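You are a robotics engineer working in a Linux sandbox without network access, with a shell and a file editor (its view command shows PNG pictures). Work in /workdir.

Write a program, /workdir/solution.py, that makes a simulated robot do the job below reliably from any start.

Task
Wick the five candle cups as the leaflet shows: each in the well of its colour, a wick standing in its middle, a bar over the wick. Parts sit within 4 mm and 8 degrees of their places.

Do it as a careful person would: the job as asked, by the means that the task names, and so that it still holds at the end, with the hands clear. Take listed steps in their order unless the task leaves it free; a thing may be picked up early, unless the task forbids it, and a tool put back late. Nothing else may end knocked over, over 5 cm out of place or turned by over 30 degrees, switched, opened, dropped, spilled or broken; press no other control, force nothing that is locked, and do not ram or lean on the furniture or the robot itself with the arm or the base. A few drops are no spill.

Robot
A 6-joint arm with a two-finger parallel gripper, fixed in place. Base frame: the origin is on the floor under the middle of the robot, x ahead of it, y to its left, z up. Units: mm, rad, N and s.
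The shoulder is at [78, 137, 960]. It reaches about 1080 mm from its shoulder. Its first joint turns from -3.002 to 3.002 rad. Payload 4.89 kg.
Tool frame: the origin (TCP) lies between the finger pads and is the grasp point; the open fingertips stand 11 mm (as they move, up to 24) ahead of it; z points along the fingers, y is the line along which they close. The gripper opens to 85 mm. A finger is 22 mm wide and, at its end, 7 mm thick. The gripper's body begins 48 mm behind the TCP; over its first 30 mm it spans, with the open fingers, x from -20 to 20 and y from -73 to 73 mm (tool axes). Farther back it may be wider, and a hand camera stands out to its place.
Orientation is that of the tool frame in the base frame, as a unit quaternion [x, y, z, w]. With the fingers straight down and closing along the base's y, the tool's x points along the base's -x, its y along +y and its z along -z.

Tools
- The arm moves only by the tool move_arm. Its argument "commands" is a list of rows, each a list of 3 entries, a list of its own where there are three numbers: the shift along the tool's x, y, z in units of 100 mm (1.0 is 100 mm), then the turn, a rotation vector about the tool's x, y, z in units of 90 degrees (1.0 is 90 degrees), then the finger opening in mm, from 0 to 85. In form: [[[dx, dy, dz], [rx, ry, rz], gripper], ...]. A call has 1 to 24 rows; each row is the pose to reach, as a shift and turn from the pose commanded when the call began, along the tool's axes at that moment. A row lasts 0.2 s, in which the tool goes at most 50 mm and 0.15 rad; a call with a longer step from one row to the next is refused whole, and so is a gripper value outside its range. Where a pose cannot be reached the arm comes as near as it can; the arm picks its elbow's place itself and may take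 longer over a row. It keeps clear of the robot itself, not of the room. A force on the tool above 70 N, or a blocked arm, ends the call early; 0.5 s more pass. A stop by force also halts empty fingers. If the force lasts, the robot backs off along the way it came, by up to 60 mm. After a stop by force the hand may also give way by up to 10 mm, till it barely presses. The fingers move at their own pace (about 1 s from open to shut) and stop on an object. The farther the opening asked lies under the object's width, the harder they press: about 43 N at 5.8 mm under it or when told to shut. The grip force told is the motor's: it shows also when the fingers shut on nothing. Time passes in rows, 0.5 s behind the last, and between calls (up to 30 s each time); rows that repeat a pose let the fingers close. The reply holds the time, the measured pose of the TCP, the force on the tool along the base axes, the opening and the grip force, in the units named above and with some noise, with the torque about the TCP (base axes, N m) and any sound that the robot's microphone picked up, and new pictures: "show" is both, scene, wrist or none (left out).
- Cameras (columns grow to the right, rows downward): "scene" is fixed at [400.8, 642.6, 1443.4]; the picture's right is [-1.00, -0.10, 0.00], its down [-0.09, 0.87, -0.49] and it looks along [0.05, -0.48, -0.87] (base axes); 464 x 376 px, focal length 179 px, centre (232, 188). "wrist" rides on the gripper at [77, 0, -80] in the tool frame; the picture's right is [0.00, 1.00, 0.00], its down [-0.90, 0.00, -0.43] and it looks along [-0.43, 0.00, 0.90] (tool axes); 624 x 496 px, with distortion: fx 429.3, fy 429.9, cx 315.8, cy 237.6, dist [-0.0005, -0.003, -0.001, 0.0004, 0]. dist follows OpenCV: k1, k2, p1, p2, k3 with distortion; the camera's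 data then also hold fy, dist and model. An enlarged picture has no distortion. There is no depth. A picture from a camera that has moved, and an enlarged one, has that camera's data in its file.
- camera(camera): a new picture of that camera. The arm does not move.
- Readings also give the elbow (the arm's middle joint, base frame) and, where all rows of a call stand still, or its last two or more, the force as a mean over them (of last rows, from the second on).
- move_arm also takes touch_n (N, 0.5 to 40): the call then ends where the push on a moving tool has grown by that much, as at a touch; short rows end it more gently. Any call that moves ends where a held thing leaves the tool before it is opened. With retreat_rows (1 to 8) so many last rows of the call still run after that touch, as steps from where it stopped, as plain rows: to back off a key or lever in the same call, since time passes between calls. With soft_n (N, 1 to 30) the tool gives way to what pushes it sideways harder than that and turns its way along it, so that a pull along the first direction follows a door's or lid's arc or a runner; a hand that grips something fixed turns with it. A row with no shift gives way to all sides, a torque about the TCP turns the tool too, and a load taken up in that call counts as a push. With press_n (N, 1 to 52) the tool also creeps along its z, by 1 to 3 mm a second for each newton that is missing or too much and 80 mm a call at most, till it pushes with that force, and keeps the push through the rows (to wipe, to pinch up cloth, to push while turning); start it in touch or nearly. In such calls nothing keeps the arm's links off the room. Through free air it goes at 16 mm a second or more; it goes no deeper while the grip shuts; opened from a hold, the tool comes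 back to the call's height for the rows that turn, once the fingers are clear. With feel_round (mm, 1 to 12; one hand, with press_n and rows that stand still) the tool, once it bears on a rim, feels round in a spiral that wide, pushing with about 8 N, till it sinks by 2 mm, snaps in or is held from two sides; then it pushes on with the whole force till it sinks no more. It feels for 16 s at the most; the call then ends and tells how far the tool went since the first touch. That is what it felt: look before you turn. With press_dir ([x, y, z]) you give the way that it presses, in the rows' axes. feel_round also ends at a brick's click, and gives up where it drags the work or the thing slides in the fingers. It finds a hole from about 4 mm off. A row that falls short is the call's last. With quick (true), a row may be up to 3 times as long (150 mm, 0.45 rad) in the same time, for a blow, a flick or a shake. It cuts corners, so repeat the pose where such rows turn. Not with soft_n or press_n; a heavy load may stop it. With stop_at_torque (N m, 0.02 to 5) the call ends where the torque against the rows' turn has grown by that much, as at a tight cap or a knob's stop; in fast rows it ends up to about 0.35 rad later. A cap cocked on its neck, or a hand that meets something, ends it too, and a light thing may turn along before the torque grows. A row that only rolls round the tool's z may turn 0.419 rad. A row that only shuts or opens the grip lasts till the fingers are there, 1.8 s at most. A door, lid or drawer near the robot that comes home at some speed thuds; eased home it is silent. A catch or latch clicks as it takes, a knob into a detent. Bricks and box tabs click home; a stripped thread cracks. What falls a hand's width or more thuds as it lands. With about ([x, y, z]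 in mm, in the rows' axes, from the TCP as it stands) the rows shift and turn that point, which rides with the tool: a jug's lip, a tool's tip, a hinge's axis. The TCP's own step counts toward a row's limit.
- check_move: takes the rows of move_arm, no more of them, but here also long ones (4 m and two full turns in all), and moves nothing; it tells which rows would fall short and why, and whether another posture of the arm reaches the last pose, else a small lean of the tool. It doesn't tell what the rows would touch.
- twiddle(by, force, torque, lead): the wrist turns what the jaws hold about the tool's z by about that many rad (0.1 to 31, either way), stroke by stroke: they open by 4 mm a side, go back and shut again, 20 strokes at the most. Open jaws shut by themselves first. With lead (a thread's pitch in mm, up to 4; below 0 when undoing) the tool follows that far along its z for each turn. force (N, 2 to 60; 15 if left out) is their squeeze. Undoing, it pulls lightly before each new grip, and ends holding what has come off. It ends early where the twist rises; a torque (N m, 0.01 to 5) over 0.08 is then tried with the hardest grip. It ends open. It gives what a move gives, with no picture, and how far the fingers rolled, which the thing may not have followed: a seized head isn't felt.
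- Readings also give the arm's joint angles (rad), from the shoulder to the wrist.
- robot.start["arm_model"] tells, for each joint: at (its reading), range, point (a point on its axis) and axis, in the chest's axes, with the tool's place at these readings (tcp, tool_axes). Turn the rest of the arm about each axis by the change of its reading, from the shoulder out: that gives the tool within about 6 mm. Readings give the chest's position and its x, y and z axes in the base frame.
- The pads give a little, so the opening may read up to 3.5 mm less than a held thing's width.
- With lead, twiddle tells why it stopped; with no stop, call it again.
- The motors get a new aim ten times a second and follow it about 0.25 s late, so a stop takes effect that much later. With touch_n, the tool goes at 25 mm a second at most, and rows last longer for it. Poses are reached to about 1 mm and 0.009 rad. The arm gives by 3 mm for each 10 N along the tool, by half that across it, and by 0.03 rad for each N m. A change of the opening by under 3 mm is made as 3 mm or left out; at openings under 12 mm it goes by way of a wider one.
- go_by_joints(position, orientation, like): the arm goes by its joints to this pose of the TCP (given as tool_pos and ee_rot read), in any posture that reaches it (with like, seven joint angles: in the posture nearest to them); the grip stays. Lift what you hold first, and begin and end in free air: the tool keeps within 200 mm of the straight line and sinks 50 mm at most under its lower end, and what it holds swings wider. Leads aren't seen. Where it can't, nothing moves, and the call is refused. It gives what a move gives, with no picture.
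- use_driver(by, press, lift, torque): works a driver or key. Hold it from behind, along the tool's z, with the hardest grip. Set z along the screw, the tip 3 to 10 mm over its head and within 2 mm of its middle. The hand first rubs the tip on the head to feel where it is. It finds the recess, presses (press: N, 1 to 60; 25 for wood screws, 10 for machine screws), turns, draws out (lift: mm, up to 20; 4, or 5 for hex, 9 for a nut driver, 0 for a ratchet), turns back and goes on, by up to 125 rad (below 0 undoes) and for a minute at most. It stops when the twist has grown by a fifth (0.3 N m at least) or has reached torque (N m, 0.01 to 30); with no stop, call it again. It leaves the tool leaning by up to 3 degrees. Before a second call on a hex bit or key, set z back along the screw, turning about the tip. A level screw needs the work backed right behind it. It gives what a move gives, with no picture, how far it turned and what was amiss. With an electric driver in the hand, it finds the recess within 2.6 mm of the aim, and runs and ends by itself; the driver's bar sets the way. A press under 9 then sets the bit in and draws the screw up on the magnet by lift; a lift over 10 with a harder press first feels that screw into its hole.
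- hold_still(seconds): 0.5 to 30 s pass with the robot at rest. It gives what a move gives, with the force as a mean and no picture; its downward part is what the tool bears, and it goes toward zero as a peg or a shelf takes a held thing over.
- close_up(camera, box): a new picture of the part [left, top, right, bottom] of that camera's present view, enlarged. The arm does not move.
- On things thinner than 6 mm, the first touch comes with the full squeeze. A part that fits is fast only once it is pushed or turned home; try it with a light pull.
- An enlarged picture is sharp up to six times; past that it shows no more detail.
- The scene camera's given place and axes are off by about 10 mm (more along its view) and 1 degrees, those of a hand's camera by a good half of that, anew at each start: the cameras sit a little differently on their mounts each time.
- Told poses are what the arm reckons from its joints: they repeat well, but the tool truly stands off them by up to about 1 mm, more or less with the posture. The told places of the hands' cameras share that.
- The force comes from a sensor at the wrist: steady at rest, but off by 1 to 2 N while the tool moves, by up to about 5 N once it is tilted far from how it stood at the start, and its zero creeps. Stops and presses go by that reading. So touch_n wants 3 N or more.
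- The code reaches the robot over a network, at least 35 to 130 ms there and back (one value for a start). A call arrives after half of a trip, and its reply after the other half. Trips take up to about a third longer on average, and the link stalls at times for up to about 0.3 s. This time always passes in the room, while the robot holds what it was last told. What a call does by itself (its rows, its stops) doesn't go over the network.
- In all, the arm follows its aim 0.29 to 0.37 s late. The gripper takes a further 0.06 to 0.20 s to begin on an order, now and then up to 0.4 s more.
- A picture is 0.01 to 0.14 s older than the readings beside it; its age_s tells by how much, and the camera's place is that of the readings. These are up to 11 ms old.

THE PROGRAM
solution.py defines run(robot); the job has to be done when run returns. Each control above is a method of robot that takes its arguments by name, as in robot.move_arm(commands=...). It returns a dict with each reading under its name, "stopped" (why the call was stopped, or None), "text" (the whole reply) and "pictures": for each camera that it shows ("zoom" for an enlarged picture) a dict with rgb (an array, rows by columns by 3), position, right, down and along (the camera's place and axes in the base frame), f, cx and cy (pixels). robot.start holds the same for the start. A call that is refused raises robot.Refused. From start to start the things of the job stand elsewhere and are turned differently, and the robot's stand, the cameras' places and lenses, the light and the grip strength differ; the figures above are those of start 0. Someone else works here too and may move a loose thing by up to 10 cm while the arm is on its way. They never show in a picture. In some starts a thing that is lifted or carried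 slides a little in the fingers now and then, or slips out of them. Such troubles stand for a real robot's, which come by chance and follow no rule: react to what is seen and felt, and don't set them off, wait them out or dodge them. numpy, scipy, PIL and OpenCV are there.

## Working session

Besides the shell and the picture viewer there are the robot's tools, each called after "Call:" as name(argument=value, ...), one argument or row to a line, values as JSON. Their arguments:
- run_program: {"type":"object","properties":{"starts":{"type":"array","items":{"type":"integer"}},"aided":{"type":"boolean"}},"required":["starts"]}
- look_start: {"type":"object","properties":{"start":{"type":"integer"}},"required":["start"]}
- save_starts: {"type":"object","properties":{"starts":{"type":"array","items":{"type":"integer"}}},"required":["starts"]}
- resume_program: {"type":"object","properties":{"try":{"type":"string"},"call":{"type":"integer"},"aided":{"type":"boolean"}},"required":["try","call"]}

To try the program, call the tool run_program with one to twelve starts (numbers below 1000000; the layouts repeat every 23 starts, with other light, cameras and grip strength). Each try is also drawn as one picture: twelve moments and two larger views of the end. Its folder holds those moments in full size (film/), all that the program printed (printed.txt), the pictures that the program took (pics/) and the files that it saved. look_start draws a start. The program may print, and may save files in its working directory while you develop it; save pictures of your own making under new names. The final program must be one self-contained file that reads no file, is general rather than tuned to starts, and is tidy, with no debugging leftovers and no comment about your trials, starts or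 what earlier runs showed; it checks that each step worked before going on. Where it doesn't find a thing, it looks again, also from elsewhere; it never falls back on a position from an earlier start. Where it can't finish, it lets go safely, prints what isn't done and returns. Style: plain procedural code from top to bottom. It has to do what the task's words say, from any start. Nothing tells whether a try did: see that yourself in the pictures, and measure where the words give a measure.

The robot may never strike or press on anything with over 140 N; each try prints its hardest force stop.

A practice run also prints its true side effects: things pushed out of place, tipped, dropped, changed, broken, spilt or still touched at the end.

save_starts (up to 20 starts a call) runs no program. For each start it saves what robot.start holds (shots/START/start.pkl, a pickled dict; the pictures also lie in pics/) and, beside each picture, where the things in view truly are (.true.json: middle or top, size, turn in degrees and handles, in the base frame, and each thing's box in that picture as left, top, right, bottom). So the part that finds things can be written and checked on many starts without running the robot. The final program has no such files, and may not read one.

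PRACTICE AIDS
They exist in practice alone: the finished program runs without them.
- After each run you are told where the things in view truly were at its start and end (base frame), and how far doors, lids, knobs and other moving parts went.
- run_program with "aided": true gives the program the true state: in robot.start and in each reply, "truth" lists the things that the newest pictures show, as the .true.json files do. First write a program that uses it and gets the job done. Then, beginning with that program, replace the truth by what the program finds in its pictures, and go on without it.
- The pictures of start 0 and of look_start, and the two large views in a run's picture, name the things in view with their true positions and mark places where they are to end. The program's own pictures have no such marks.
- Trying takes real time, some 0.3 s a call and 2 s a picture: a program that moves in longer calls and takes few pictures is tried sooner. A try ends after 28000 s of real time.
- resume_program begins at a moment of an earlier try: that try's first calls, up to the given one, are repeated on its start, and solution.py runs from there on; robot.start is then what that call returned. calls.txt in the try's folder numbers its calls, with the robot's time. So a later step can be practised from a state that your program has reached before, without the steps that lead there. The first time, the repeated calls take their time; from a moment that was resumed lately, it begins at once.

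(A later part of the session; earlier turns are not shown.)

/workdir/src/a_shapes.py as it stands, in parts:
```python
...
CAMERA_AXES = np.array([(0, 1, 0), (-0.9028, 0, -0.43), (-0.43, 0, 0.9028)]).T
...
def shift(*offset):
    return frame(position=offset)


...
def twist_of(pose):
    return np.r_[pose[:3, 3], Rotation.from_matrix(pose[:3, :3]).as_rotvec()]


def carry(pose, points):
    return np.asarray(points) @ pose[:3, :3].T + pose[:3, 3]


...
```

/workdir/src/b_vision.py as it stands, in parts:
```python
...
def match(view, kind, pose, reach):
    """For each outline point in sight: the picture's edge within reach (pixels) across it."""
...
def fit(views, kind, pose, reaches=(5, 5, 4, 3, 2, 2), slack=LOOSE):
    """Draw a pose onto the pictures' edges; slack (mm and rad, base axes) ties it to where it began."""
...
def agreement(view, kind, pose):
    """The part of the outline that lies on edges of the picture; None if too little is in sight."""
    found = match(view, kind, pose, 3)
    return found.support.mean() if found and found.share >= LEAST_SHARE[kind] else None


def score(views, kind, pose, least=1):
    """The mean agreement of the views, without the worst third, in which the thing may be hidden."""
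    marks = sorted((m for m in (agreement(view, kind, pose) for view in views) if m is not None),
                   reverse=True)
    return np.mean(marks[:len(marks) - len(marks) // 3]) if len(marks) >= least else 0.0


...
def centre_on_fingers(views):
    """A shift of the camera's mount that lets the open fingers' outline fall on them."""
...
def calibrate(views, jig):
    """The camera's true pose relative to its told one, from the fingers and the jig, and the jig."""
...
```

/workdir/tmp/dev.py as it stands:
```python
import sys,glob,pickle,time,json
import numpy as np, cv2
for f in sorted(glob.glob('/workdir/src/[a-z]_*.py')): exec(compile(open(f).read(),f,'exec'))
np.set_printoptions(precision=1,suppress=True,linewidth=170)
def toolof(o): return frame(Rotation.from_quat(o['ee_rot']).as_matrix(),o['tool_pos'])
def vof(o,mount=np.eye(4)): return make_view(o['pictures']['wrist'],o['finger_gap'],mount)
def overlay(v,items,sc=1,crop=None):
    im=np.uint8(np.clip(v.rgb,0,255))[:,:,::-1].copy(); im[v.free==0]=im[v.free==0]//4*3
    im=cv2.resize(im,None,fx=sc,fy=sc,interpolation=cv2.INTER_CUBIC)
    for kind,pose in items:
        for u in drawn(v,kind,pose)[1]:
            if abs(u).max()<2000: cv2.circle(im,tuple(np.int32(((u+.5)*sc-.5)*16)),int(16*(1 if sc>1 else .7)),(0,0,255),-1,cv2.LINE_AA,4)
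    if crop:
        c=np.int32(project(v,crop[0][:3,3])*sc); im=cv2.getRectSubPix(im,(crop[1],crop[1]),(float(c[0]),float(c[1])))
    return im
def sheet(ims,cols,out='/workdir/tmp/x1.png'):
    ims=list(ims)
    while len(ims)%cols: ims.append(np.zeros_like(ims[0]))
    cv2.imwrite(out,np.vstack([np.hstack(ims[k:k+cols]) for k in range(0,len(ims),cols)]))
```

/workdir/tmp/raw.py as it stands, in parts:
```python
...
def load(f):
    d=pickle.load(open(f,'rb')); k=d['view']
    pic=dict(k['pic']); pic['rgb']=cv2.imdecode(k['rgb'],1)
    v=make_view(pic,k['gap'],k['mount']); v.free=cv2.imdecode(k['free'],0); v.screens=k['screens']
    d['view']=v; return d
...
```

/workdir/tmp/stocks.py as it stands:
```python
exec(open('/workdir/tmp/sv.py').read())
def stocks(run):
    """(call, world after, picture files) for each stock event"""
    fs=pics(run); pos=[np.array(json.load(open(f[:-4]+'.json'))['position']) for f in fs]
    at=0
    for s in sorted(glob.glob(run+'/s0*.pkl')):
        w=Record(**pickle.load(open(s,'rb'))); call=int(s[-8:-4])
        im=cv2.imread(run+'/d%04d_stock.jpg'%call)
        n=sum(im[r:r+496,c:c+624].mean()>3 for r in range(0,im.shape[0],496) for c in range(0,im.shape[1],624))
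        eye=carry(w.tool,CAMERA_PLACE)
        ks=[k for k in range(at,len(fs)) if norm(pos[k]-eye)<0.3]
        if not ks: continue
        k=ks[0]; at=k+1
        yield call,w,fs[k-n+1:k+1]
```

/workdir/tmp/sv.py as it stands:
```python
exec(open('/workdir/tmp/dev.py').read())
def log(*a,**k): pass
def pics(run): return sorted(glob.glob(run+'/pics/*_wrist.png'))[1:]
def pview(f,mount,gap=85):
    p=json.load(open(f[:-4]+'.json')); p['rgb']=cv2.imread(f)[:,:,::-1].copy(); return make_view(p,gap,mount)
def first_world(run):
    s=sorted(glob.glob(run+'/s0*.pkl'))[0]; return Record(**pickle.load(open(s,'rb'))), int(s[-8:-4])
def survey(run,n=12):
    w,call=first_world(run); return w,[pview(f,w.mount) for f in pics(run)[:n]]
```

```bash
cd /workdir; ls runs | grep 012; ls runs/012_start15; cat runs/012_start15/printed.txt runs/012_start15/log.txt; ls -la --time-style=full-iso runs/012_start*/log.txt runs/012_start*/calls.txt; free -m; df -h /workdir /tmp | cat; du -sh runs; ps aux --sort=-rss | head -5 | cut -c1-150; cat /sys/fs/cgroup/memory.max /sys/fs/cgroup/memory.events /sys/fs/cgroup/memory.peak 2>/dev/null
```

```text
012_start11
012_start13
012_start15
012_start16
012_start18
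012_start19
012_start21
012_start22
012_start40
012_start8
calls.txt
film
film.png
log.txt
pics
printed.txt
solution.py
  16    46s jig [255.7 682.8 773.8] -0.08526025134901785 board [255.2 584.3 748.8] -0.10552136887069641 mount [ 0.3 -3.1  4.9]
-rw-r--r-- 1 agent agent  3173 1970-01-01 00:00:00.000000000 +0000 runs/012_start11/calls.txt
-rw-r--r-- 1 agent agent 15836 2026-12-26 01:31:50.731557469 +0000 runs/012_start11/log.txt
-rw-r--r-- 1 agent agent   123 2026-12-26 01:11:50.003513583 +0000 runs/012_start13/log.txt
-rw-r--r-- 1 agent agent   293 1970-01-01 00:00:00.000000000 +0000 runs/012_start15/calls.txt
-rw-r--r-- 1 agent agent   127 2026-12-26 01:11:36.495513090 +0000 runs/012_start15/log.txt
-rw-r--r-- 1 agent agent   125 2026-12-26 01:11:49.175513553 +0000 runs/012_start16/log.txt
-rw-r--r-- 1 agent agent  3425 1970-01-01 00:00:00.000000000 +0000 runs/012_start18/calls.txt
-rw-r--r-- 1 agent agent 17646 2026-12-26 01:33:04.815560177 +0000 runs/012_start18/log.txt
-rw-r--r-- 1 agent agent   128 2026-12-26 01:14:08.547518647 +0000 runs/012_start19/log.txt
-rw-r--r-- 1 agent agent  3151 1970-01-01 00:00:00.000000000 +0000 runs/012_start21/calls.txt
-rw-r--r-- 1 agent agent 15813 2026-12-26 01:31:33.107556825 +0000 runs/012_start21/log.txt
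-rw-r--r-- 1 agent agent   126 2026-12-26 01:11:35.711513061 +0000 runs/012_start22/log.txt
-rw-r--r-- 1 agent agent   127 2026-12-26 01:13:57.635518248 +0000 runs/012_start40/log.txt
-rw-r--r-- 1 agent agent  5966 1970-01-01 00:00:00.000000000 +0000 runs/012_start8/calls.txt
-rw-r--r-- 1 agent agent 31670 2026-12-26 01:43:23.388110311 +0000 runs/012_start8/log.txt
               total        used        free      shared  buff/cache   available
Mem:            3984         353        3432          13         424        3631
Swap:              0           0           0
Filesystem      Size  Used Avail Use% Mounted on
/dev/vda        252G  3.6G   78G   5% /
/dev/vda        252G  3.6G   78G   5% /
2.2G	runs
USER       PID %CPU %MEM    VSZ   RSS TTY      STAT START   TIME COMMAND
root         1  0.4  0.3  65544 13456 ?        S<Ll Dec25   1:34 /process_api --firecracker-init --addr 0.0.0.0:2024 --max-ws-buffer-size 32768 --bloc
agent    12590  0.0  0.1   7112  4200 ?        R    01:44   0:00 ps aux --sort=-rss
agent    12592  0.0  0.0   7696  3376 ?        S    01:44   0:00 cut -c1-150
```

```bash
cd /workdir && grep -v ' stock \|parts:\|in cup' runs/012_start8/log.txt | cut -c1-170 | sed -n '48,140p'
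```

```text
  64   179s   well 3 cup (array([-0.2,  0.3,  0. ]), 'tilt 0.1 mark 0.65')
  64   179s   well 4 cup (array([-0.9,  0.2,  0. ]), 'tilt 0.0 mark 0.83')
  64   179s pick wick [561.3 531.3 786.8] tilt 0 -> well 0 0 cost 0 grip 3/21 lean 0
  65   183s     pick wick mark 0.82 d [ 0.5  0.4 -0. ] rot [ 0.5 -0.2  0. ] vs truth [ 1.8  0.6 -2.3] tilt 1/0
  67   188s   grip missed 0.8 gap 3.3 force 34 None
  68   192s     hold wick mark 0.85 d [-0.  0. -0.] rot [-0.  -0.3  0. ] vs truth [ 0.4  0.1 -2.2] tilt 8/8
  68   192s     target cup mark 0.76 d [ 1.1 -0.   0. ] rot [ 0. -0.  0.] vs truth [ 0.3  1.4 -6.4] tilt 0/0
  70   198s   put missed 4.6 off [0.3 0.1] force [1.0, 0.2, 1.0] stopped in row 4: the force on the tool 
  71   200s   slid off [ 0.2 -0.4  0. ] force [1.0, -0.3, -0.4] None
  73   204s     left wick mark 0.81 d [ 1.   1.1 -0. ] rot [ 0.   0.  -0.1] vs truth [ 1.2  1.5 -6.4] tilt 0/0
  73   204s pick wick [515.8 511.9 783.1] tilt 0 -> well 1 1 cost 0 grip 3/21 lean 0
  74   208s     pick wick mark 0.87 d [1.3 2.5 0. ] rot [0. 0. 0.] vs truth [ 2.   2.4 -5.9] tilt 0/0
  74   208s pick wick [517.  514.4 783.1] tilt 0 -> well 1 1 cost 0 grip 3/21 lean 0
  75   210s     pick wick mark 0.85 d [ 0.  -0.3  0. ] rot [0. 0. 0.] vs truth [ 2.1  2.1 -5.9] tilt 0/0
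  77   215s   grip missed -0.7 gap 3.3 force 34 None
  78   219s     hold wick mark 0.82 d [-0.   0.1  0. ] rot [ 0.1  0.6 -0. ] vs truth [ 0.8  2.5 -6.6] tilt 9/8
  78   219s     target cup mark 0.71 d [1.4 0.5 0. ] rot [0. 0. 0.] vs truth [ 0.6  1.1 -6.4] tilt 0/0
  80   224s   put missed 0.8 off [0.2 0.7] force [1.2, -0.4, 0.4] stopped in row 4: the force on the tool 
  81   226s   slid off [-0.2 -0.8  0. ] force [0.6, -0.5, -0.1] None
  83   230s     left wick mark 0.87 d [1.4 0.7 0. ] rot [ 0.   0.  -0.1] vs truth [ 1.6  1.3 -6.4] tilt 0/0
  83   230s pick wick [532.9 472.  783.1] tilt 0 -> well 2 2 cost 0 grip 3/21 lean 0
  84   234s     pick wick mark 0.83 d [1.6 1.9 0. ] rot [ 0.   0.  -0.1] vs truth [ 2.5  1.9 -5.9] tilt 0/0
  84   234s pick wick [534.5 473.9 783.1] tilt 0 -> well 2 2 cost 0 grip 3/21 lean 0
  85   237s     pick wick mark 0.84 d [-0.1  0.2  0. ] rot [ 0.  0. -0.] vs truth [ 2.5  2.1 -5.9] tilt 0/0
  87   241s   grip missed 0.2 gap 3.3 force 34 None
  88   245s     hold wick mark 0.81 d [-0.  -0.1  0. ] rot [ 0.1  0.5 -0. ] vs truth [ 1.1  1.6 -6.2] tilt 9/8
  88   245s     target cup mark 0.71 d [0.  0.2 0. ] rot [0. 0. 0.] vs truth [ 1.3  1.  -6.4] tilt 0/0
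  90   251s   put missed 1.5 off [0.3 0.1] force [1.1, 0.4, 1.3] stopped in row 4: the force on the tool 
  91   252s   slid off [ 0.3 -0.4 -0.1] force [0.5, -0.3, 0.1] None
  93   257s     left wick mark 0.80 d [ 0.6  0.8 -0. ] rot [ 0.   0.  -0.1] vs truth [ 1.8  1.6 -6.4] tilt 0/0
  93   257s pick wick [384.8 409.  774.1] tilt 0 -> well 3 3 cost 0 grip 3/21 lean 0
  94   260s     pick wick mark 0.88 d [1.1 2.6 0. ] rot [ 0.  0. -0.] vs truth [ 2.   2.6 -5.9] tilt 0/0
  94   260s pick wick [386.  411.6 774.1] tilt 0 -> well 3 3 cost 0 grip 3/21 lean 0
  95   263s     pick wick mark 0.89 d [-0.2 -0.1  0. ] rot [ 0.   0.  -0.1] vs truth [ 1.8  2.5 -5.9] tilt 0/0
  97   267s   grip missed 0.3 gap 3.3 force 34 None
  98   271s     hold wick mark 0.80 d [-0.  -0.1  0. ] rot [-0.   0.3  0. ] vs truth [ 1.5  1.4 -5.8] tilt 9/8
  98   271s     target cup mark 0.68 d [ 1.5 -0.   0. ] rot [ 0. -0. -0.] vs truth [ 1.8  0.9 -6.4] tilt 0/0
 100   276s   put missed 1.5 off [-0.1  0.2] force [0.6, 0.1, 0.9] stopped in row 4: the force on the tool 
 101   279s   slid off [-0.3 -0.2 -0.2] force [0.5, -0.9, -0.2] None
 103   283s     left wick mark 0.83 d [ 1.8  1.3 -0. ] rot [ 0.   0.  -0.1] vs truth [ 2.   1.2 -6.4] tilt 0/0
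 103   283s pick wick [633.  450.4 783.1] tilt 0 -> well 4 4 cost 0 grip 3/21 lean 0
 104   287s     pick wick mark 0.83 d [1.2 1.2 0. ] rot [0. 0. 0.] vs truth [ 2.3  1.5 -5.9] tilt 0/0
 106   291s   grip missed -0.5 gap 3.3 force 34 None
 107   296s     hold wick mark 0.79 d [0.1 0.5 0. ] rot [-0.   0.6  0. ] vs truth [ 1.   2.1 -5.8] tilt 9/9
 107   296s     target cup mark 0.75 d [ 0.7 -0.2  0. ] rot [ 0. -0. -0.] vs truth [ 0.9  0.9 -6.4] tilt 0/0
 109   301s   put missed 1.5 off [-0.3  0.1] force [1.0, 0.5, 0.8] stopped in row 4: the force on the tool 
 110   303s   slid off [-0.1 -0.3  0.1] force [0.8, -0.6, 0.2] None
 112   307s     left wick mark 0.86 d [ 1.4  1.1 -0. ] rot [ 0.  -0.  -0.1] vs truth [ 1.6  1.2 -6.4] tilt 0/0
 116   319s   well 0 cup (array([2.4, 0.1, 0. ]), 'tilt 0.0 mark 0.70')
 116   319s   well 0 wick (array([ 2.3, -0.9, -0. ]), 'tilt 0.1 mark 0.67')
 116   319s   well 1 cup (array([ 1.5, -0.7,  3.8]), 'tilt 0.9 mark 0.72')
 116   319s INSPECT 1
 119   328s   well 2 cup (array([1. , 0.3, 0. ]), 'tilt 0.1 mark 0.63')
 119   328s   well 2 wick (array([-0.6, -1.3, -0. ]), 'tilt 0.0 mark 0.57')
 119   328s   well 3 cup (array([-0.2,  0.4,  0. ]), 'tilt 0.1 mark 0.67')
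 119   328s   well 3 wick (array([-0.4,  0.2,  0. ]), 'tilt 0.0 mark 0.73')
 119   328s   well 4 cup (array([-0.9,  0.3,  0. ]), 'tilt 0.0 mark 0.84')
 119   328s   well 4 wick (array([-0.6, -0.2, -0. ]), 'tilt 0.0 mark 0.62')
 119   328s pick wick [234.2 691.5 802.6] tilt 0 -> well None None cost 0 grip 3/21 lean 0
 120   332s     pick wick mark 0.87 d [ 0.1  1.8 -0. ] rot [ 0. -0.  0.] vs truth [ 1.3  1.3 -6.4] tilt 0/0
 122   336s   grip missed -0.5 gap 3.3 force 34 None
 123   340s     hold wick mark 0.85 d [-0.   0.7  0.1] rot [ 0.2 -0.6  0. ] vs truth [ 1.   2.7 -6.6] tilt 0/0
 133   366s   well 0 cup (array([2.5, 0.2, 0. ]), 'tilt 0.0 mark 0.80')
 133   366s   well 0 wick (array([2.2, 0.2, 0. ]), 'tilt 0.0 mark 0.75')
 133   366s   well 1 cup (array([2.6, 0.9, 0. ]), 'tilt 0.1 mark 0.68')
 133   366s   well 2 cup (array([1.6, 0.5, 0. ]), 'tilt 0.1 mark 0.68')
 133   366s   well 2 wick (array([-1.1, -0.9,  0. ]), 'tilt 0.0 mark 0.64')
 133   366s   well 3 cup (array([-0.1,  0.4,  0. ]), 'tilt 0.1 mark 0.65')
 133   366s   well 3 wick (array([-0.4,  0.5,  0. ]), 'tilt 0.1 mark 0.73')
 133   366s   well 4 cup (array([-0.8,  0.3,  0. ]), 'tilt 0.0 mark 0.82')
 133   366s   well 4 wick (array([-0.5,  0.1,  0. ]), 'tilt 0.0 mark 0.63')
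 133   366s pick wick [245.3 497.6 787.5] tilt 0 -> well 1 1 cost 0 grip 3/21 lean 0
 134   371s     pick wick mark 0.85 d [ 0.4  1.  -0. ] rot [ 0.  -0.5 -0. ] vs truth [ 1.7  0.6 -1.5] tilt 1/0
 136   375s   grip missed 0.0 gap 3.3 force 34 None
 137   378s     hold wick mark 0.83 d [ 0.  -0.4 -0.1] rot [-0.1 -0.4  0. ] vs truth [ 1.  -0.1 -1.4] tilt 8/9
 137   378s     target cup mark 0.67 d [1.5 0.7 0. ] rot [ 0. -0. -0.] vs truth [ 0.7  1.3 -6.4] tilt 0/0
 139   383s   put missed 6.1 off [0.2 0.6] force [0.6, 0.3, 1.4] stopped in row 4: the force on the tool 
 141   388s     hold wick mark 0.83 d [-0.  -0.2 -0. ] rot [0.  0.4 0. ] vs truth [ 0.4 -0.4 -1.8] tilt 8/10
 141   388s     target cup mark 0.69 d [1.2 0.6 0. ] rot [ 0. -0.  0.] vs truth [ 0.4  1.2 -6.4] tilt 0/0
 143   393s   put missed 6.0 off [-0.2 -0.2] force [0.8, -0.2, 0.3] stopped in row 4: the force on the tool 
 145   397s     hold wick mark 0.83 d [-0.  -0.2 -0. ] rot [-0.   0.4  0. ] vs truth [ 1.4 -0.5 -1.3] tilt 9/10
 145   397s     target cup mark 0.70 d [1.3 0.4 0. ] rot [0. 0. 0.] vs truth [ 0.6  1.  -6.4] tilt 0/0
 147   402s   put missed 5.6 off [-0.3 -0.1] force [0.7, -0.4, 0.5] stopped in row 4: the force on the tool 
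 148   404s TROUBLE [234.  704.4 916.6] the wick doesn't go in
 152   413s   well 0 cup (array([ 2.8, -1.3,  2.5]), 'tilt 0.8 mark 0.68')
 152   413s INSPECT 0
 155   424s INSPECT 1
 158   436s   well 2 cup (array([ 0.4, -1.3,  2.6]), 'tilt 0.3 mark 0.74')
 158   436s   well 2 wick (array([ 0.5, -1. ,  0. ]), 'tilt 0.0 mark 0.77')
 159   439s     hold wick mark 0.81 d [ 0.  0. -0.] rot [-0.   0.2 -0. ] vs truth [ 0.9 -0.1 -1.3] tilt 8/9
 159   439s     target cup mark 0.75 d [1.4 0.7 0. ] rot [ 0. -0.  0.] vs truth [ 0.6  1.3 -6.4] tilt 0/0
 161   444s   put missed 6.0 off [0.6 0.3] force [0.9, 0.3, 0.8] stopped in row 4: the force on the tool 
 163   448s     hold wick mark 0.82 d [-0.  -0.1 -0. ] rot [ 0.1  0.2 -0. ] vs truth [ 1.2 -0.1 -2.2] tilt 8/9
```

```bash
cd /workdir && head -qn1 runs/012_start*/log.txt; head -qn1 runs/01[01]_start*/log.txt | cut -c1-150; sed -n '2,14p' runs/012_start8/log.txt | cut -c1-260; dmesg 2>/dev/null | tail -5
```

```text
  16    51s jig [128.9 666.8 773.7] 0.29013754089037647 board [128.9 568.3 748.7] 0.2530772270859936 mount [ 0.5 -0.4 13.1]
  16    46s jig [263.3 762.4 774.3] 1.5477165855641417 board [265.5 663.9 749.3] 1.4647702829372713 mount [ 2.6 -5.   2.9]
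  16    46s jig [255.7 682.8 773.8] -0.08526025134901785 board [255.2 584.3 748.8] -0.10552136887069641 mount [ 0.3 -3.1  4.9]
  16    45s jig [255.4 670.6 774.5] -0.5533428474943964 board [254.4 572.  749.5] -0.5602428998051585 mount [-3.   0.8 10.2]
  16    50s jig [255.5 682.7 775.3] 0.014192314553362595 board [255.1 584.3 750.3] -0.03933293689437173 mount [-2.4  3.6  2.9]
  16    48s jig [105.7 684.9 774.3] -0.021777771535047848 board [105.4 586.1 749.3] -0.06166715441381376 mount [ 3.7 -0.6 -8. ]
  16    45s jig [303.7 732.8 773.5] 0.06564369809818969 board [303.4 634.3 748.5] 0.04145939671684308 mount [-0.3  4.   3.4]
  15    41s jig [391.  730.2 774.2] -0.41366953741569185 board [390.3 631.2 749.2] -0.4709625238139226 mount [ 0.7 -3.2 -6.7]
  16    44s jig [353.9 675.1 774.7] -0.23577331272378443 board [353.3 576.7 749.7] -0.26890247192171624 mount [ 1.   2.  -0.5]
  16    46s jig [305.3 684.8 768.1] 0.12108983958591904 board [305.9 585.5 743.1] 0.022102394146276606 mount [ -0.9  -3.7 -13.7]
  12    37s jig [301.7 720.5 774.3] -179.05512187839307 board [305.8 636.8 749.3] -0.08827452655436747 mount [-0.3  4.  -6.4]
  12    38s jig [254.7 683.4 774.3] 0.0008965922491982322 board [254.5 584.9 749.3] -0.0027596945304587885 mount [ 5.  -1.1 -2.6]
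  12    39s jig [106.2 683.5 774.5] -0.05349834079573436 board [105.9 584.9 749.4] -0.057728136991956475 mount [2.6 3.3 7.9]
  12    38s jig [207.9 723.  774.1] 0.3260636326913118 board [208.4 624.6 749.1] 0.3058093192301879 mount [-3.8  3.9  7.4]
  12    38s jig [405.7 683.4 774.5] -0.03266659637359027 board [405.5 584.9 749.5] -0.07436793120991413 mount [ 1.3 -4.8 -4.3]
  12    38s jig [185.9 673.5 774.3] -0.13223865635422485 board [185.5 574.7 749.3] -0.16878952005410086 mount [-1.2  5.2  2.9]
  12    37s jig [355.7 733.9 774.6] -0.04742168793099438 board [355.5 635.5 749.6] -0.043577461402937764 mount [0.1 1.1 4.8]
  12    37s jig [404.9 683.4 774.7] 0.02417019128575433 board [404.7 585.  749.7] -0.04675718532301141 mount [-0.5 -1.5 10.5]
  12    39s jig [204.4 684.3 773.7] 0.05203503305883149 board [203.9 585.8 748.7] 0.032401579583470175 mount [-3.4  4.9  4.6]
  12    39s jig [205.1 684.2 774. ] -0.010009151870666231 board [204.9 585.6 749. ] -0.03882000079593825 mount [-0.3  5.3 -2.9]
  12    40s jig [106.1 684.2 774.4] -0.03862483144184753 board [105.9 585.5 749.4] -0.045117816939917475 mount [-4.1  1.  -8.1]
  12    39s jig [206.3 683.5 774.5] -0.033088809641048086 board [206.  585.  749.5] -0.04210984507527747 mount [ 3.   2.6 -8.6]
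  12    38s jig [355.4 684.  774.1] 0.008237193422835703 board [355.4 585.2 749.1] -0.0019567030741212106 mount [ 1.1 -0.6  5.2]
  12    39s jig [203.8 684.8 774.8] 0.06607702190935665 board [203.6 586.1 749.8] 0.022847413246882 mount [ 1.   3.8 -0.4]
  16    46s parts: c3(15,485,773 t0 0.72) c2(273,520,770 t0 0.70) c4(43,565,770 t0 0.68) c1(132,557,770 t0 0.64) c0(-59,553,770 t0 0.63) w(384,408,774 t0 0.73) w(532,471,783 t0 0.69) w(633,450,783 t0 0.66) w(515,511,783 t0 0.59) w(561,531,786 t0 0.59) b(644,73
  16    46s pick cup [-59.  553.6 770.6] tilt 0 -> well 0 0 cost 0 grip 52/70 lean 0
  17    51s     pick cup mark 0.72 d [-1.4  3.   0. ] rot [0. 0. 0.] vs truth [-0.4  2.5 -5.4] tilt 0/0
  17    51s pick cup [-60.4 556.5 770.6] tilt 0 -> well 0 0 cost 0 grip 52/70 lean 0
  18    54s     pick cup mark 0.73 d [ 0.2 -0.2  0. ] rot [0. 0. 0.] vs truth [-0.2  2.3 -5.4] tilt 0/0
  20    59s   grip missed -0.0 gap 51.4 force 22 None
  21    64s     hold cup mark 0.73 d [-0.2  1.3 -1.5] rot [0.2 0.3 0. ] vs truth [ 0.6  3.2 -7.3] tilt 1/0
  21    64s     jig jig mark 0.82 d [0.7 2.2 0. ] rot [0. 0. 0.] vs truth [0.9 3.  6.1] tilt 0/0
  23    68s   put missed -0.0 off [0.1 0.1] force [0.7, -0.2, 0.6] stopped in row 2: the force on the tool 
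  25    72s     left cup mark 0.73 d [1.1 1.3 0. ] rot [ 0. -0. -0.] vs truth [ 0.3  2.8 -6.4] tilt 0/0
  25    72s pick cup [133.  557.9 770.6] tilt 0 -> well 1 1 cost 0 grip 52/70 lean 0
  26    75s     pick cup mark 0.85 d [0.7 2.7 0. ] rot [0. 0. 0.] vs truth [ 0.7  2.6 -5.4] tilt 0/0
  26    75s pick cup [133.7 560.6 770.6] tilt 0 -> well 1 1 cost 0 grip 52/70 lean 0
```

```bash
cd /workdir && cat > tmp/t27.py <<'E'
exec(open('/workdir/tmp/stocks.py').read())
ims=[]
for run in sys.argv[1:]:
    w,vs=survey(run,16)
    m0=centre_on_fingers(vs); print(run,'sweep',m0[:3,3],'final',twist_of(w.mount)*[1,1,1,57.3,57.3,57.3],'agree',np.round([match(v,'fingers',v.tool,3).support.mean()*100 for v in vs[:8]]))
    for v in vs[4:5]:
        v.free[:]=1; v.rgb=v.rgb*2.2
        im=overlay(v,[('fingers',v.tool)],sc=3)
        ims.append(np.hstack([im[860:1330,200:760],im[860:1330,1150:1710]]))
sheet(ims,1)
E
python tmp/t27.py runs/012_start8 runs/012_start11
```

```text
runs/012_start8 sweep [ -0.4  -4.  -14. ] final [ -0.9  -3.7 -13.7   0.1   0.3   0.2] agree [95. 90. 90. 96. 93. 94. 94. 95.]
runs/012_start11 sweep [ 0.  -0.6 12.8] final [ 0.5 -0.4 13.1  0.2 -0.3 -0.2] agree [81. 71. 81. 81. 81. 80. 80. 79.]
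```

View /workdir/tmp/x1.png

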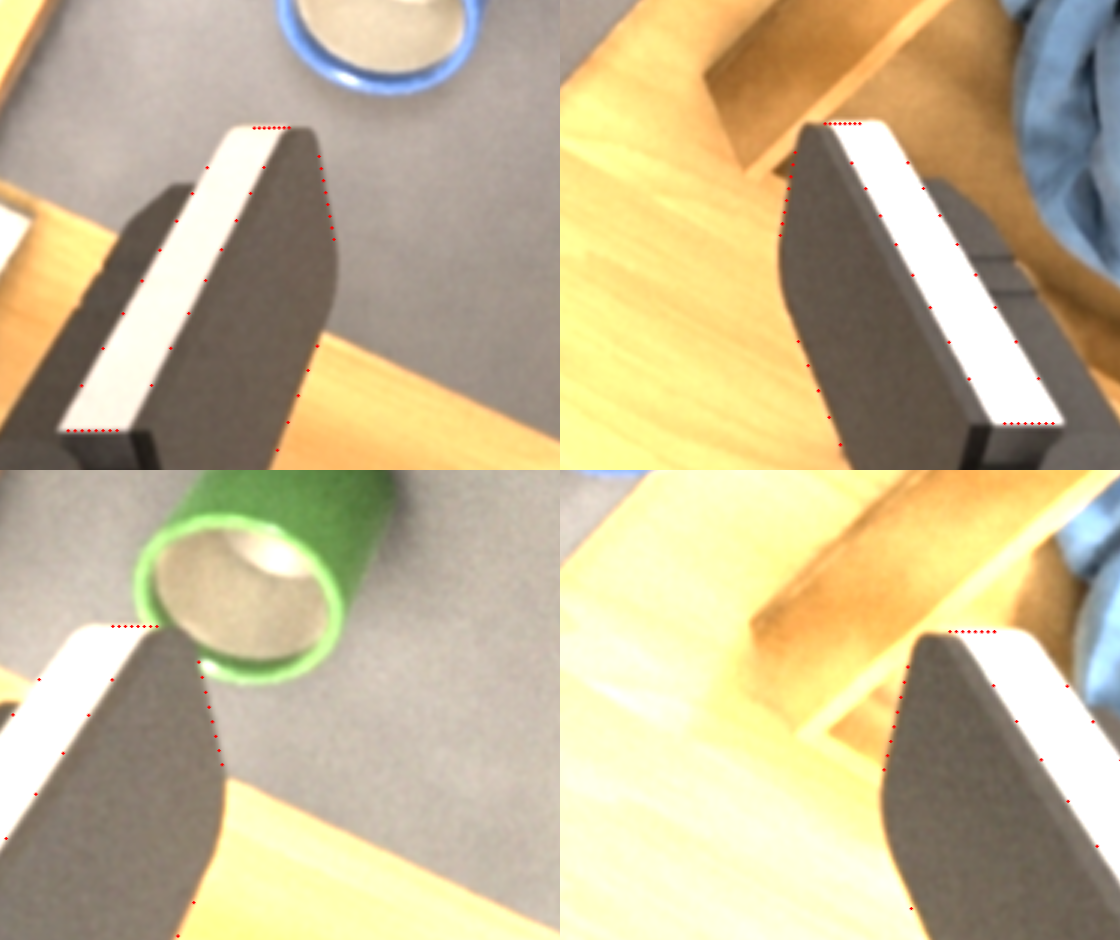

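```bash
cd /workdir && cat > tmp/t28.py <<'E'
exec(open('/workdir/tmp/stocks.py').read())
np.set_printoptions(precision=2)
w,vs=survey(sys.argv[1],16)
print(open(pics(sys.argv[1])[3][:-4]+'.json').read())
T=shift(305,684,774.5)
for v in vs:
    a=agreement(v,'jig',w.jig)
    if a is None: continue
    p=fit([v],'jig',w.jig,(6,5,4,3,2,2),slack=(20,20,20,.001,.001,.5))
    print('eye',v.camera[:3,3].round(),'share %.2f'%match(v,'jig',w.jig,3).share,'at fit %.2f at truth %.2f'%(a,agreement(v,'jig',T) or 0),'own',p[:3,3],'%.2f'%(agreement(v,'jig',p) or 0))
m,j=calibrate(vs,w.jig); print(twist_of(m)*[1,1,1,57.3,57.3,57.3],j[:3,3],score(vs,'jig',j))
m,j=calibrate(vs,T); print(twist_of(m)*[1,1,1,57.3,57.3,57.3],j[:3,3],score(vs,'jig',j))
E
python tmp/t28.py runs/012_start8
```

```text
{"position": [144.2, 489.8, 1070.3], "right": [-0.5023, -0.8647, 0.0003], "down": [-0.781, 0.4539, 0.4289], "along": [-0.371, 0.2152, -0.9034], "f": 429.3, "cx": 315.8, "cy": 237.6, "fy": 429.9, "dist": [-0.0005, -0.003, -0.001, 0.0004, 0], "model": "radial", "age_s": 0.117}
eye [ 228.  404. 1208.] share 0.92 at fit 0.93 at truth 0.22 own [305.74 684.97 767.95] 0.96
eye [ 171.  573. 1069.] share 1.00 at fit 0.57 at truth 0.38 own [307.83 684.84 768.41] 0.95
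eye [ 441.  575. 1070.] share 1.00 at fit 0.80 at truth 0.35 own [304.4  684.66 768.32] 0.96
eye [ 153.  486. 1081.] share 0.33 at fit 0.46 at truth 0.24 own [304.28 685.57 768.49] 0.97
eye [  68.  366. 1081.] share 0.16 at fit 0.44 at truth 0.20 own [304.76 686.82 767.42] 0.94
eye [  62.  467. 1116.] share 0.22 at fit 0.57 at truth 0.35 own [305.79 683.89 767.73] 0.96
eye [ 232.  356. 1105.] share 0.32 at fit 0.73 at truth 0.22 own [305.41 684.66 767.33] 0.95
eye [ 266.  448. 1116.] share 0.48 at fit 0.48 at truth 0.32 own [305.3  683.64 767.99] 0.94
eye [ 527.  350. 1104.] share 0.12 at fit 0.64 at truth 0.22 own [305.52 685.98 766.45] 0.95
eye [ 476.  535. 1082.] share 0.32 at fit 0.57 at truth 0.16 own [307.59 684.26 769.36] 0.96
eye [ 574.  549. 1081.] share 0.24 at fit 0.65 at truth 0.22 own [306.75 684.85 769.18] 0.96
eye [ 633.  508. 1082.] share 0.30 at fit 0.93 at truth 0.22 own [305.51 685.07 768.59] 0.95
eye [ 696.  446. 1081.] share 0.42 at fit 0.76 at truth 0.16 own [304.17 684.39 767.84] 0.93
[ -0.86  -3.68 -13.7    0.07   0.26   0.2 ] [305.25 684.77 768.1 ] 0.7317587792330209
[ -0.86  -3.68 -13.7    0.07   0.26   0.2 ] [305.25 684.77 768.09] 0.7323965467617862
```

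```bash
cd /workdir && python - <<'E'
exec(open('/workdir/tmp/dev.py').read())
np.set_printoptions(precision=2)
for i in range(26):
    s=pickle.load(open(f'shots/{i}/start.pkl','rb')); p=s['pictures']['wrist']; T=toolof(s)
    ax=T[:3,:3].T@np.c_[p['right'],p['down'],p['along']]
    print(i,carry(inv(T),p['position']),np.degrees(Rotation.from_matrix(CAMERA_AXES.T@ax).as_rotvec()),p['f'],p['fy'],p['cx'],p['cy'])
print(s['text'][:1500])
for r in sorted(glob.glob('runs/012*/s00[0-9][0-9].pkl')+glob.glob('runs/011*/s0012.pkl')):
    print(r,pickle.load(open(r,'rb'))['offset'])
E
```

```text
0 [ 76.8    0.84 -79.9 ] [0.   0.01 0.03] 429.3 429.9 315.8 237.6
1 [ 76.9    0.41 -80.  ] [-0.09  0.02 -0.  ] 429.3 429.9 315.8 237.6
2 [ 76.6   0.8 -79.9] [ 0.01 -0.03  0.05] 429.3 429.9 315.8 237.6
3 [ 77.1    0.55 -80.1 ] [-0.08  0.15  0.07] 429.3 429.9 315.8 237.6
4 [ 77.1  -0.9 -79.7] [ 0.05 -0.06  0.04] 429.3 429.9 315.8 237.6
5 [ 76.4  -0.3 -80.1] [-0.11  0.01 -0.07] 429.3 429.9 315.8 237.6
6 [ 77.76   0.   -80.14] [ 0.06  0.02 -0.05] 429.3 429.9 315.8 237.6
7 [ 76.7   -0.64 -80.2 ] [-0.04 -0.05  0.01] 429.3 429.9 315.8 237.6
8 [ 73.5    0.25 -74.5 ] [-0.01 -0.06 -0.05] 429.3 429.9 315.8 237.6
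9 [ 77.3   0.5 -80. ] [-0.01  0.03 -0.06] 429.3 429.9 315.8 237.6
10 [ 76.5  -0.7 -80.2] [-0.03  0.06  0.1 ] 429.3 429.9 315.8 237.6
11 [ 76.96  -0.8  -80.05] [-0.08 -0.13  0.02] 429.3 429.9 315.8 237.6
12 [ 77.2  -0.8 -79.9] [0.01 0.03 0.02] 429.3 429.9 315.8 237.6
13 [ 76.5   -0.29 -80.  ] [ 0.13 -0.   -0.  ] 429.3 429.9 315.8 237.6
14 [ 76.6  -0.3 -80. ] [-0.07 -0.05  0.05] 429.3 429.9 315.8 237.6
15 [ 77.6  -0.4 -80.1] [-0.11 -0.04  0.14] 429.3 429.9 315.8 237.6
16 [ 76.44  -0.8  -79.75] [ 0.01 -0.    0.  ] 429.3 429.9 315.8 237.6
17 [ 76.7   0.6 -79.7] [-0.07 -0.07 -0.01] 429.3 429.9 315.8 237.6
18 [ 76.9  -0.7 -79.7] [-0.11  0.04 -0.04] 429.3 429.9 315.8 237.6
19 [ 77.    0.8 -80.1] [-0.09 -0.02  0.02] 429.3 429.9 315.8 237.6
20 [ 77.3  -0.7 -80.1] [-0.13  0.02  0.05] 429.3 429.9 315.8 237.6
21 [ 76.8  -0.5 -79.9] [ 0.08 -0.06 -0.08] 429.3 429.9 315.8 237.6
22 [ 77.69  -0.16 -80.01] [ 0.07 -0.09  0.04] 429.3 429.9 315.8 237.6
23 [ 76.8  -0.6 -80.1] [ 0.    0.04 -0.05] 429.3 429.9 315.8 237.6
24 [ 76.6   -0.56 -80.  ] [-0.06  0.08  0.08] 429.3 429.9 315.8 237.6
25 [ 77.44  -0.04 -79.76] [ 0.11 -0.01  0.03] 429.3 429.9 315.8 237.6
t: 0.0
tool_pos: [-99.5, 547.8, 1082.4]
ee_rot: [0.0, 1.0, 0.001, 0.001]
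force: [0.0, 0.0, 0.0]
moment: [0.0, 0.0, 0.0]
finger_gap: 85.2
grasp_force: 0.1
joint angles: [1.618, 0.157, 0.0, 1.557, 1.714, 1.573, 1.618]
elbow: [50.0, 66.1, 1379.9]
chest position: [-0.0, 0.0, 960.1]
chest axes: [[1.0, -0.0002, 0.0], [0.0002, 1.0, 0.0], [0.0, 0.0, 1.0]]
runs/011_start10/s0012.pkl [ 0.03 -0.55  0.16]
runs/011_start23/s0012.pkl [ 0.28 -0.26 -0.03]
runs/011_start26/s0012.pkl [-0.02  0.85  0.17]
runs/011_start29/s0012.pkl [-0.42  0.21 -0.08]
runs/011_start37/s0012.pkl [ 0.43  0.26 -0.09]
runs/011_start5/s0012.pkl [ 0.79 -0.14  0.  ]
runs/011_start7/s0012.pkl [ 0.61 -0.74  0.04]
runs/011_start9/s0012.pkl [-0.53  0.45 -0.14]
runs/012_start11/s0016.pkl [ 0.04 -0.65 -0.22]
runs/012_start11/s0060.pkl [ 0.28 -0.82 -0.08]
runs/012_start18/s0016.pkl [ 0.47 -1.04 -0.16]
runs/012_start18/s0060.pkl [ 0.37 -0.59 -0.06]
runs/012_start21/s0016.pkl [ 0.05 -0.58  0.08]
runs/012_start21/s0060.pkl [ 0.25 -0.37 -0.08]
runs/012_start8/s0016.pkl [-1.13  2.1  -5.16]
runs/012_start8/s0064.pkl [ 2.24  2.04 -5.34]
```

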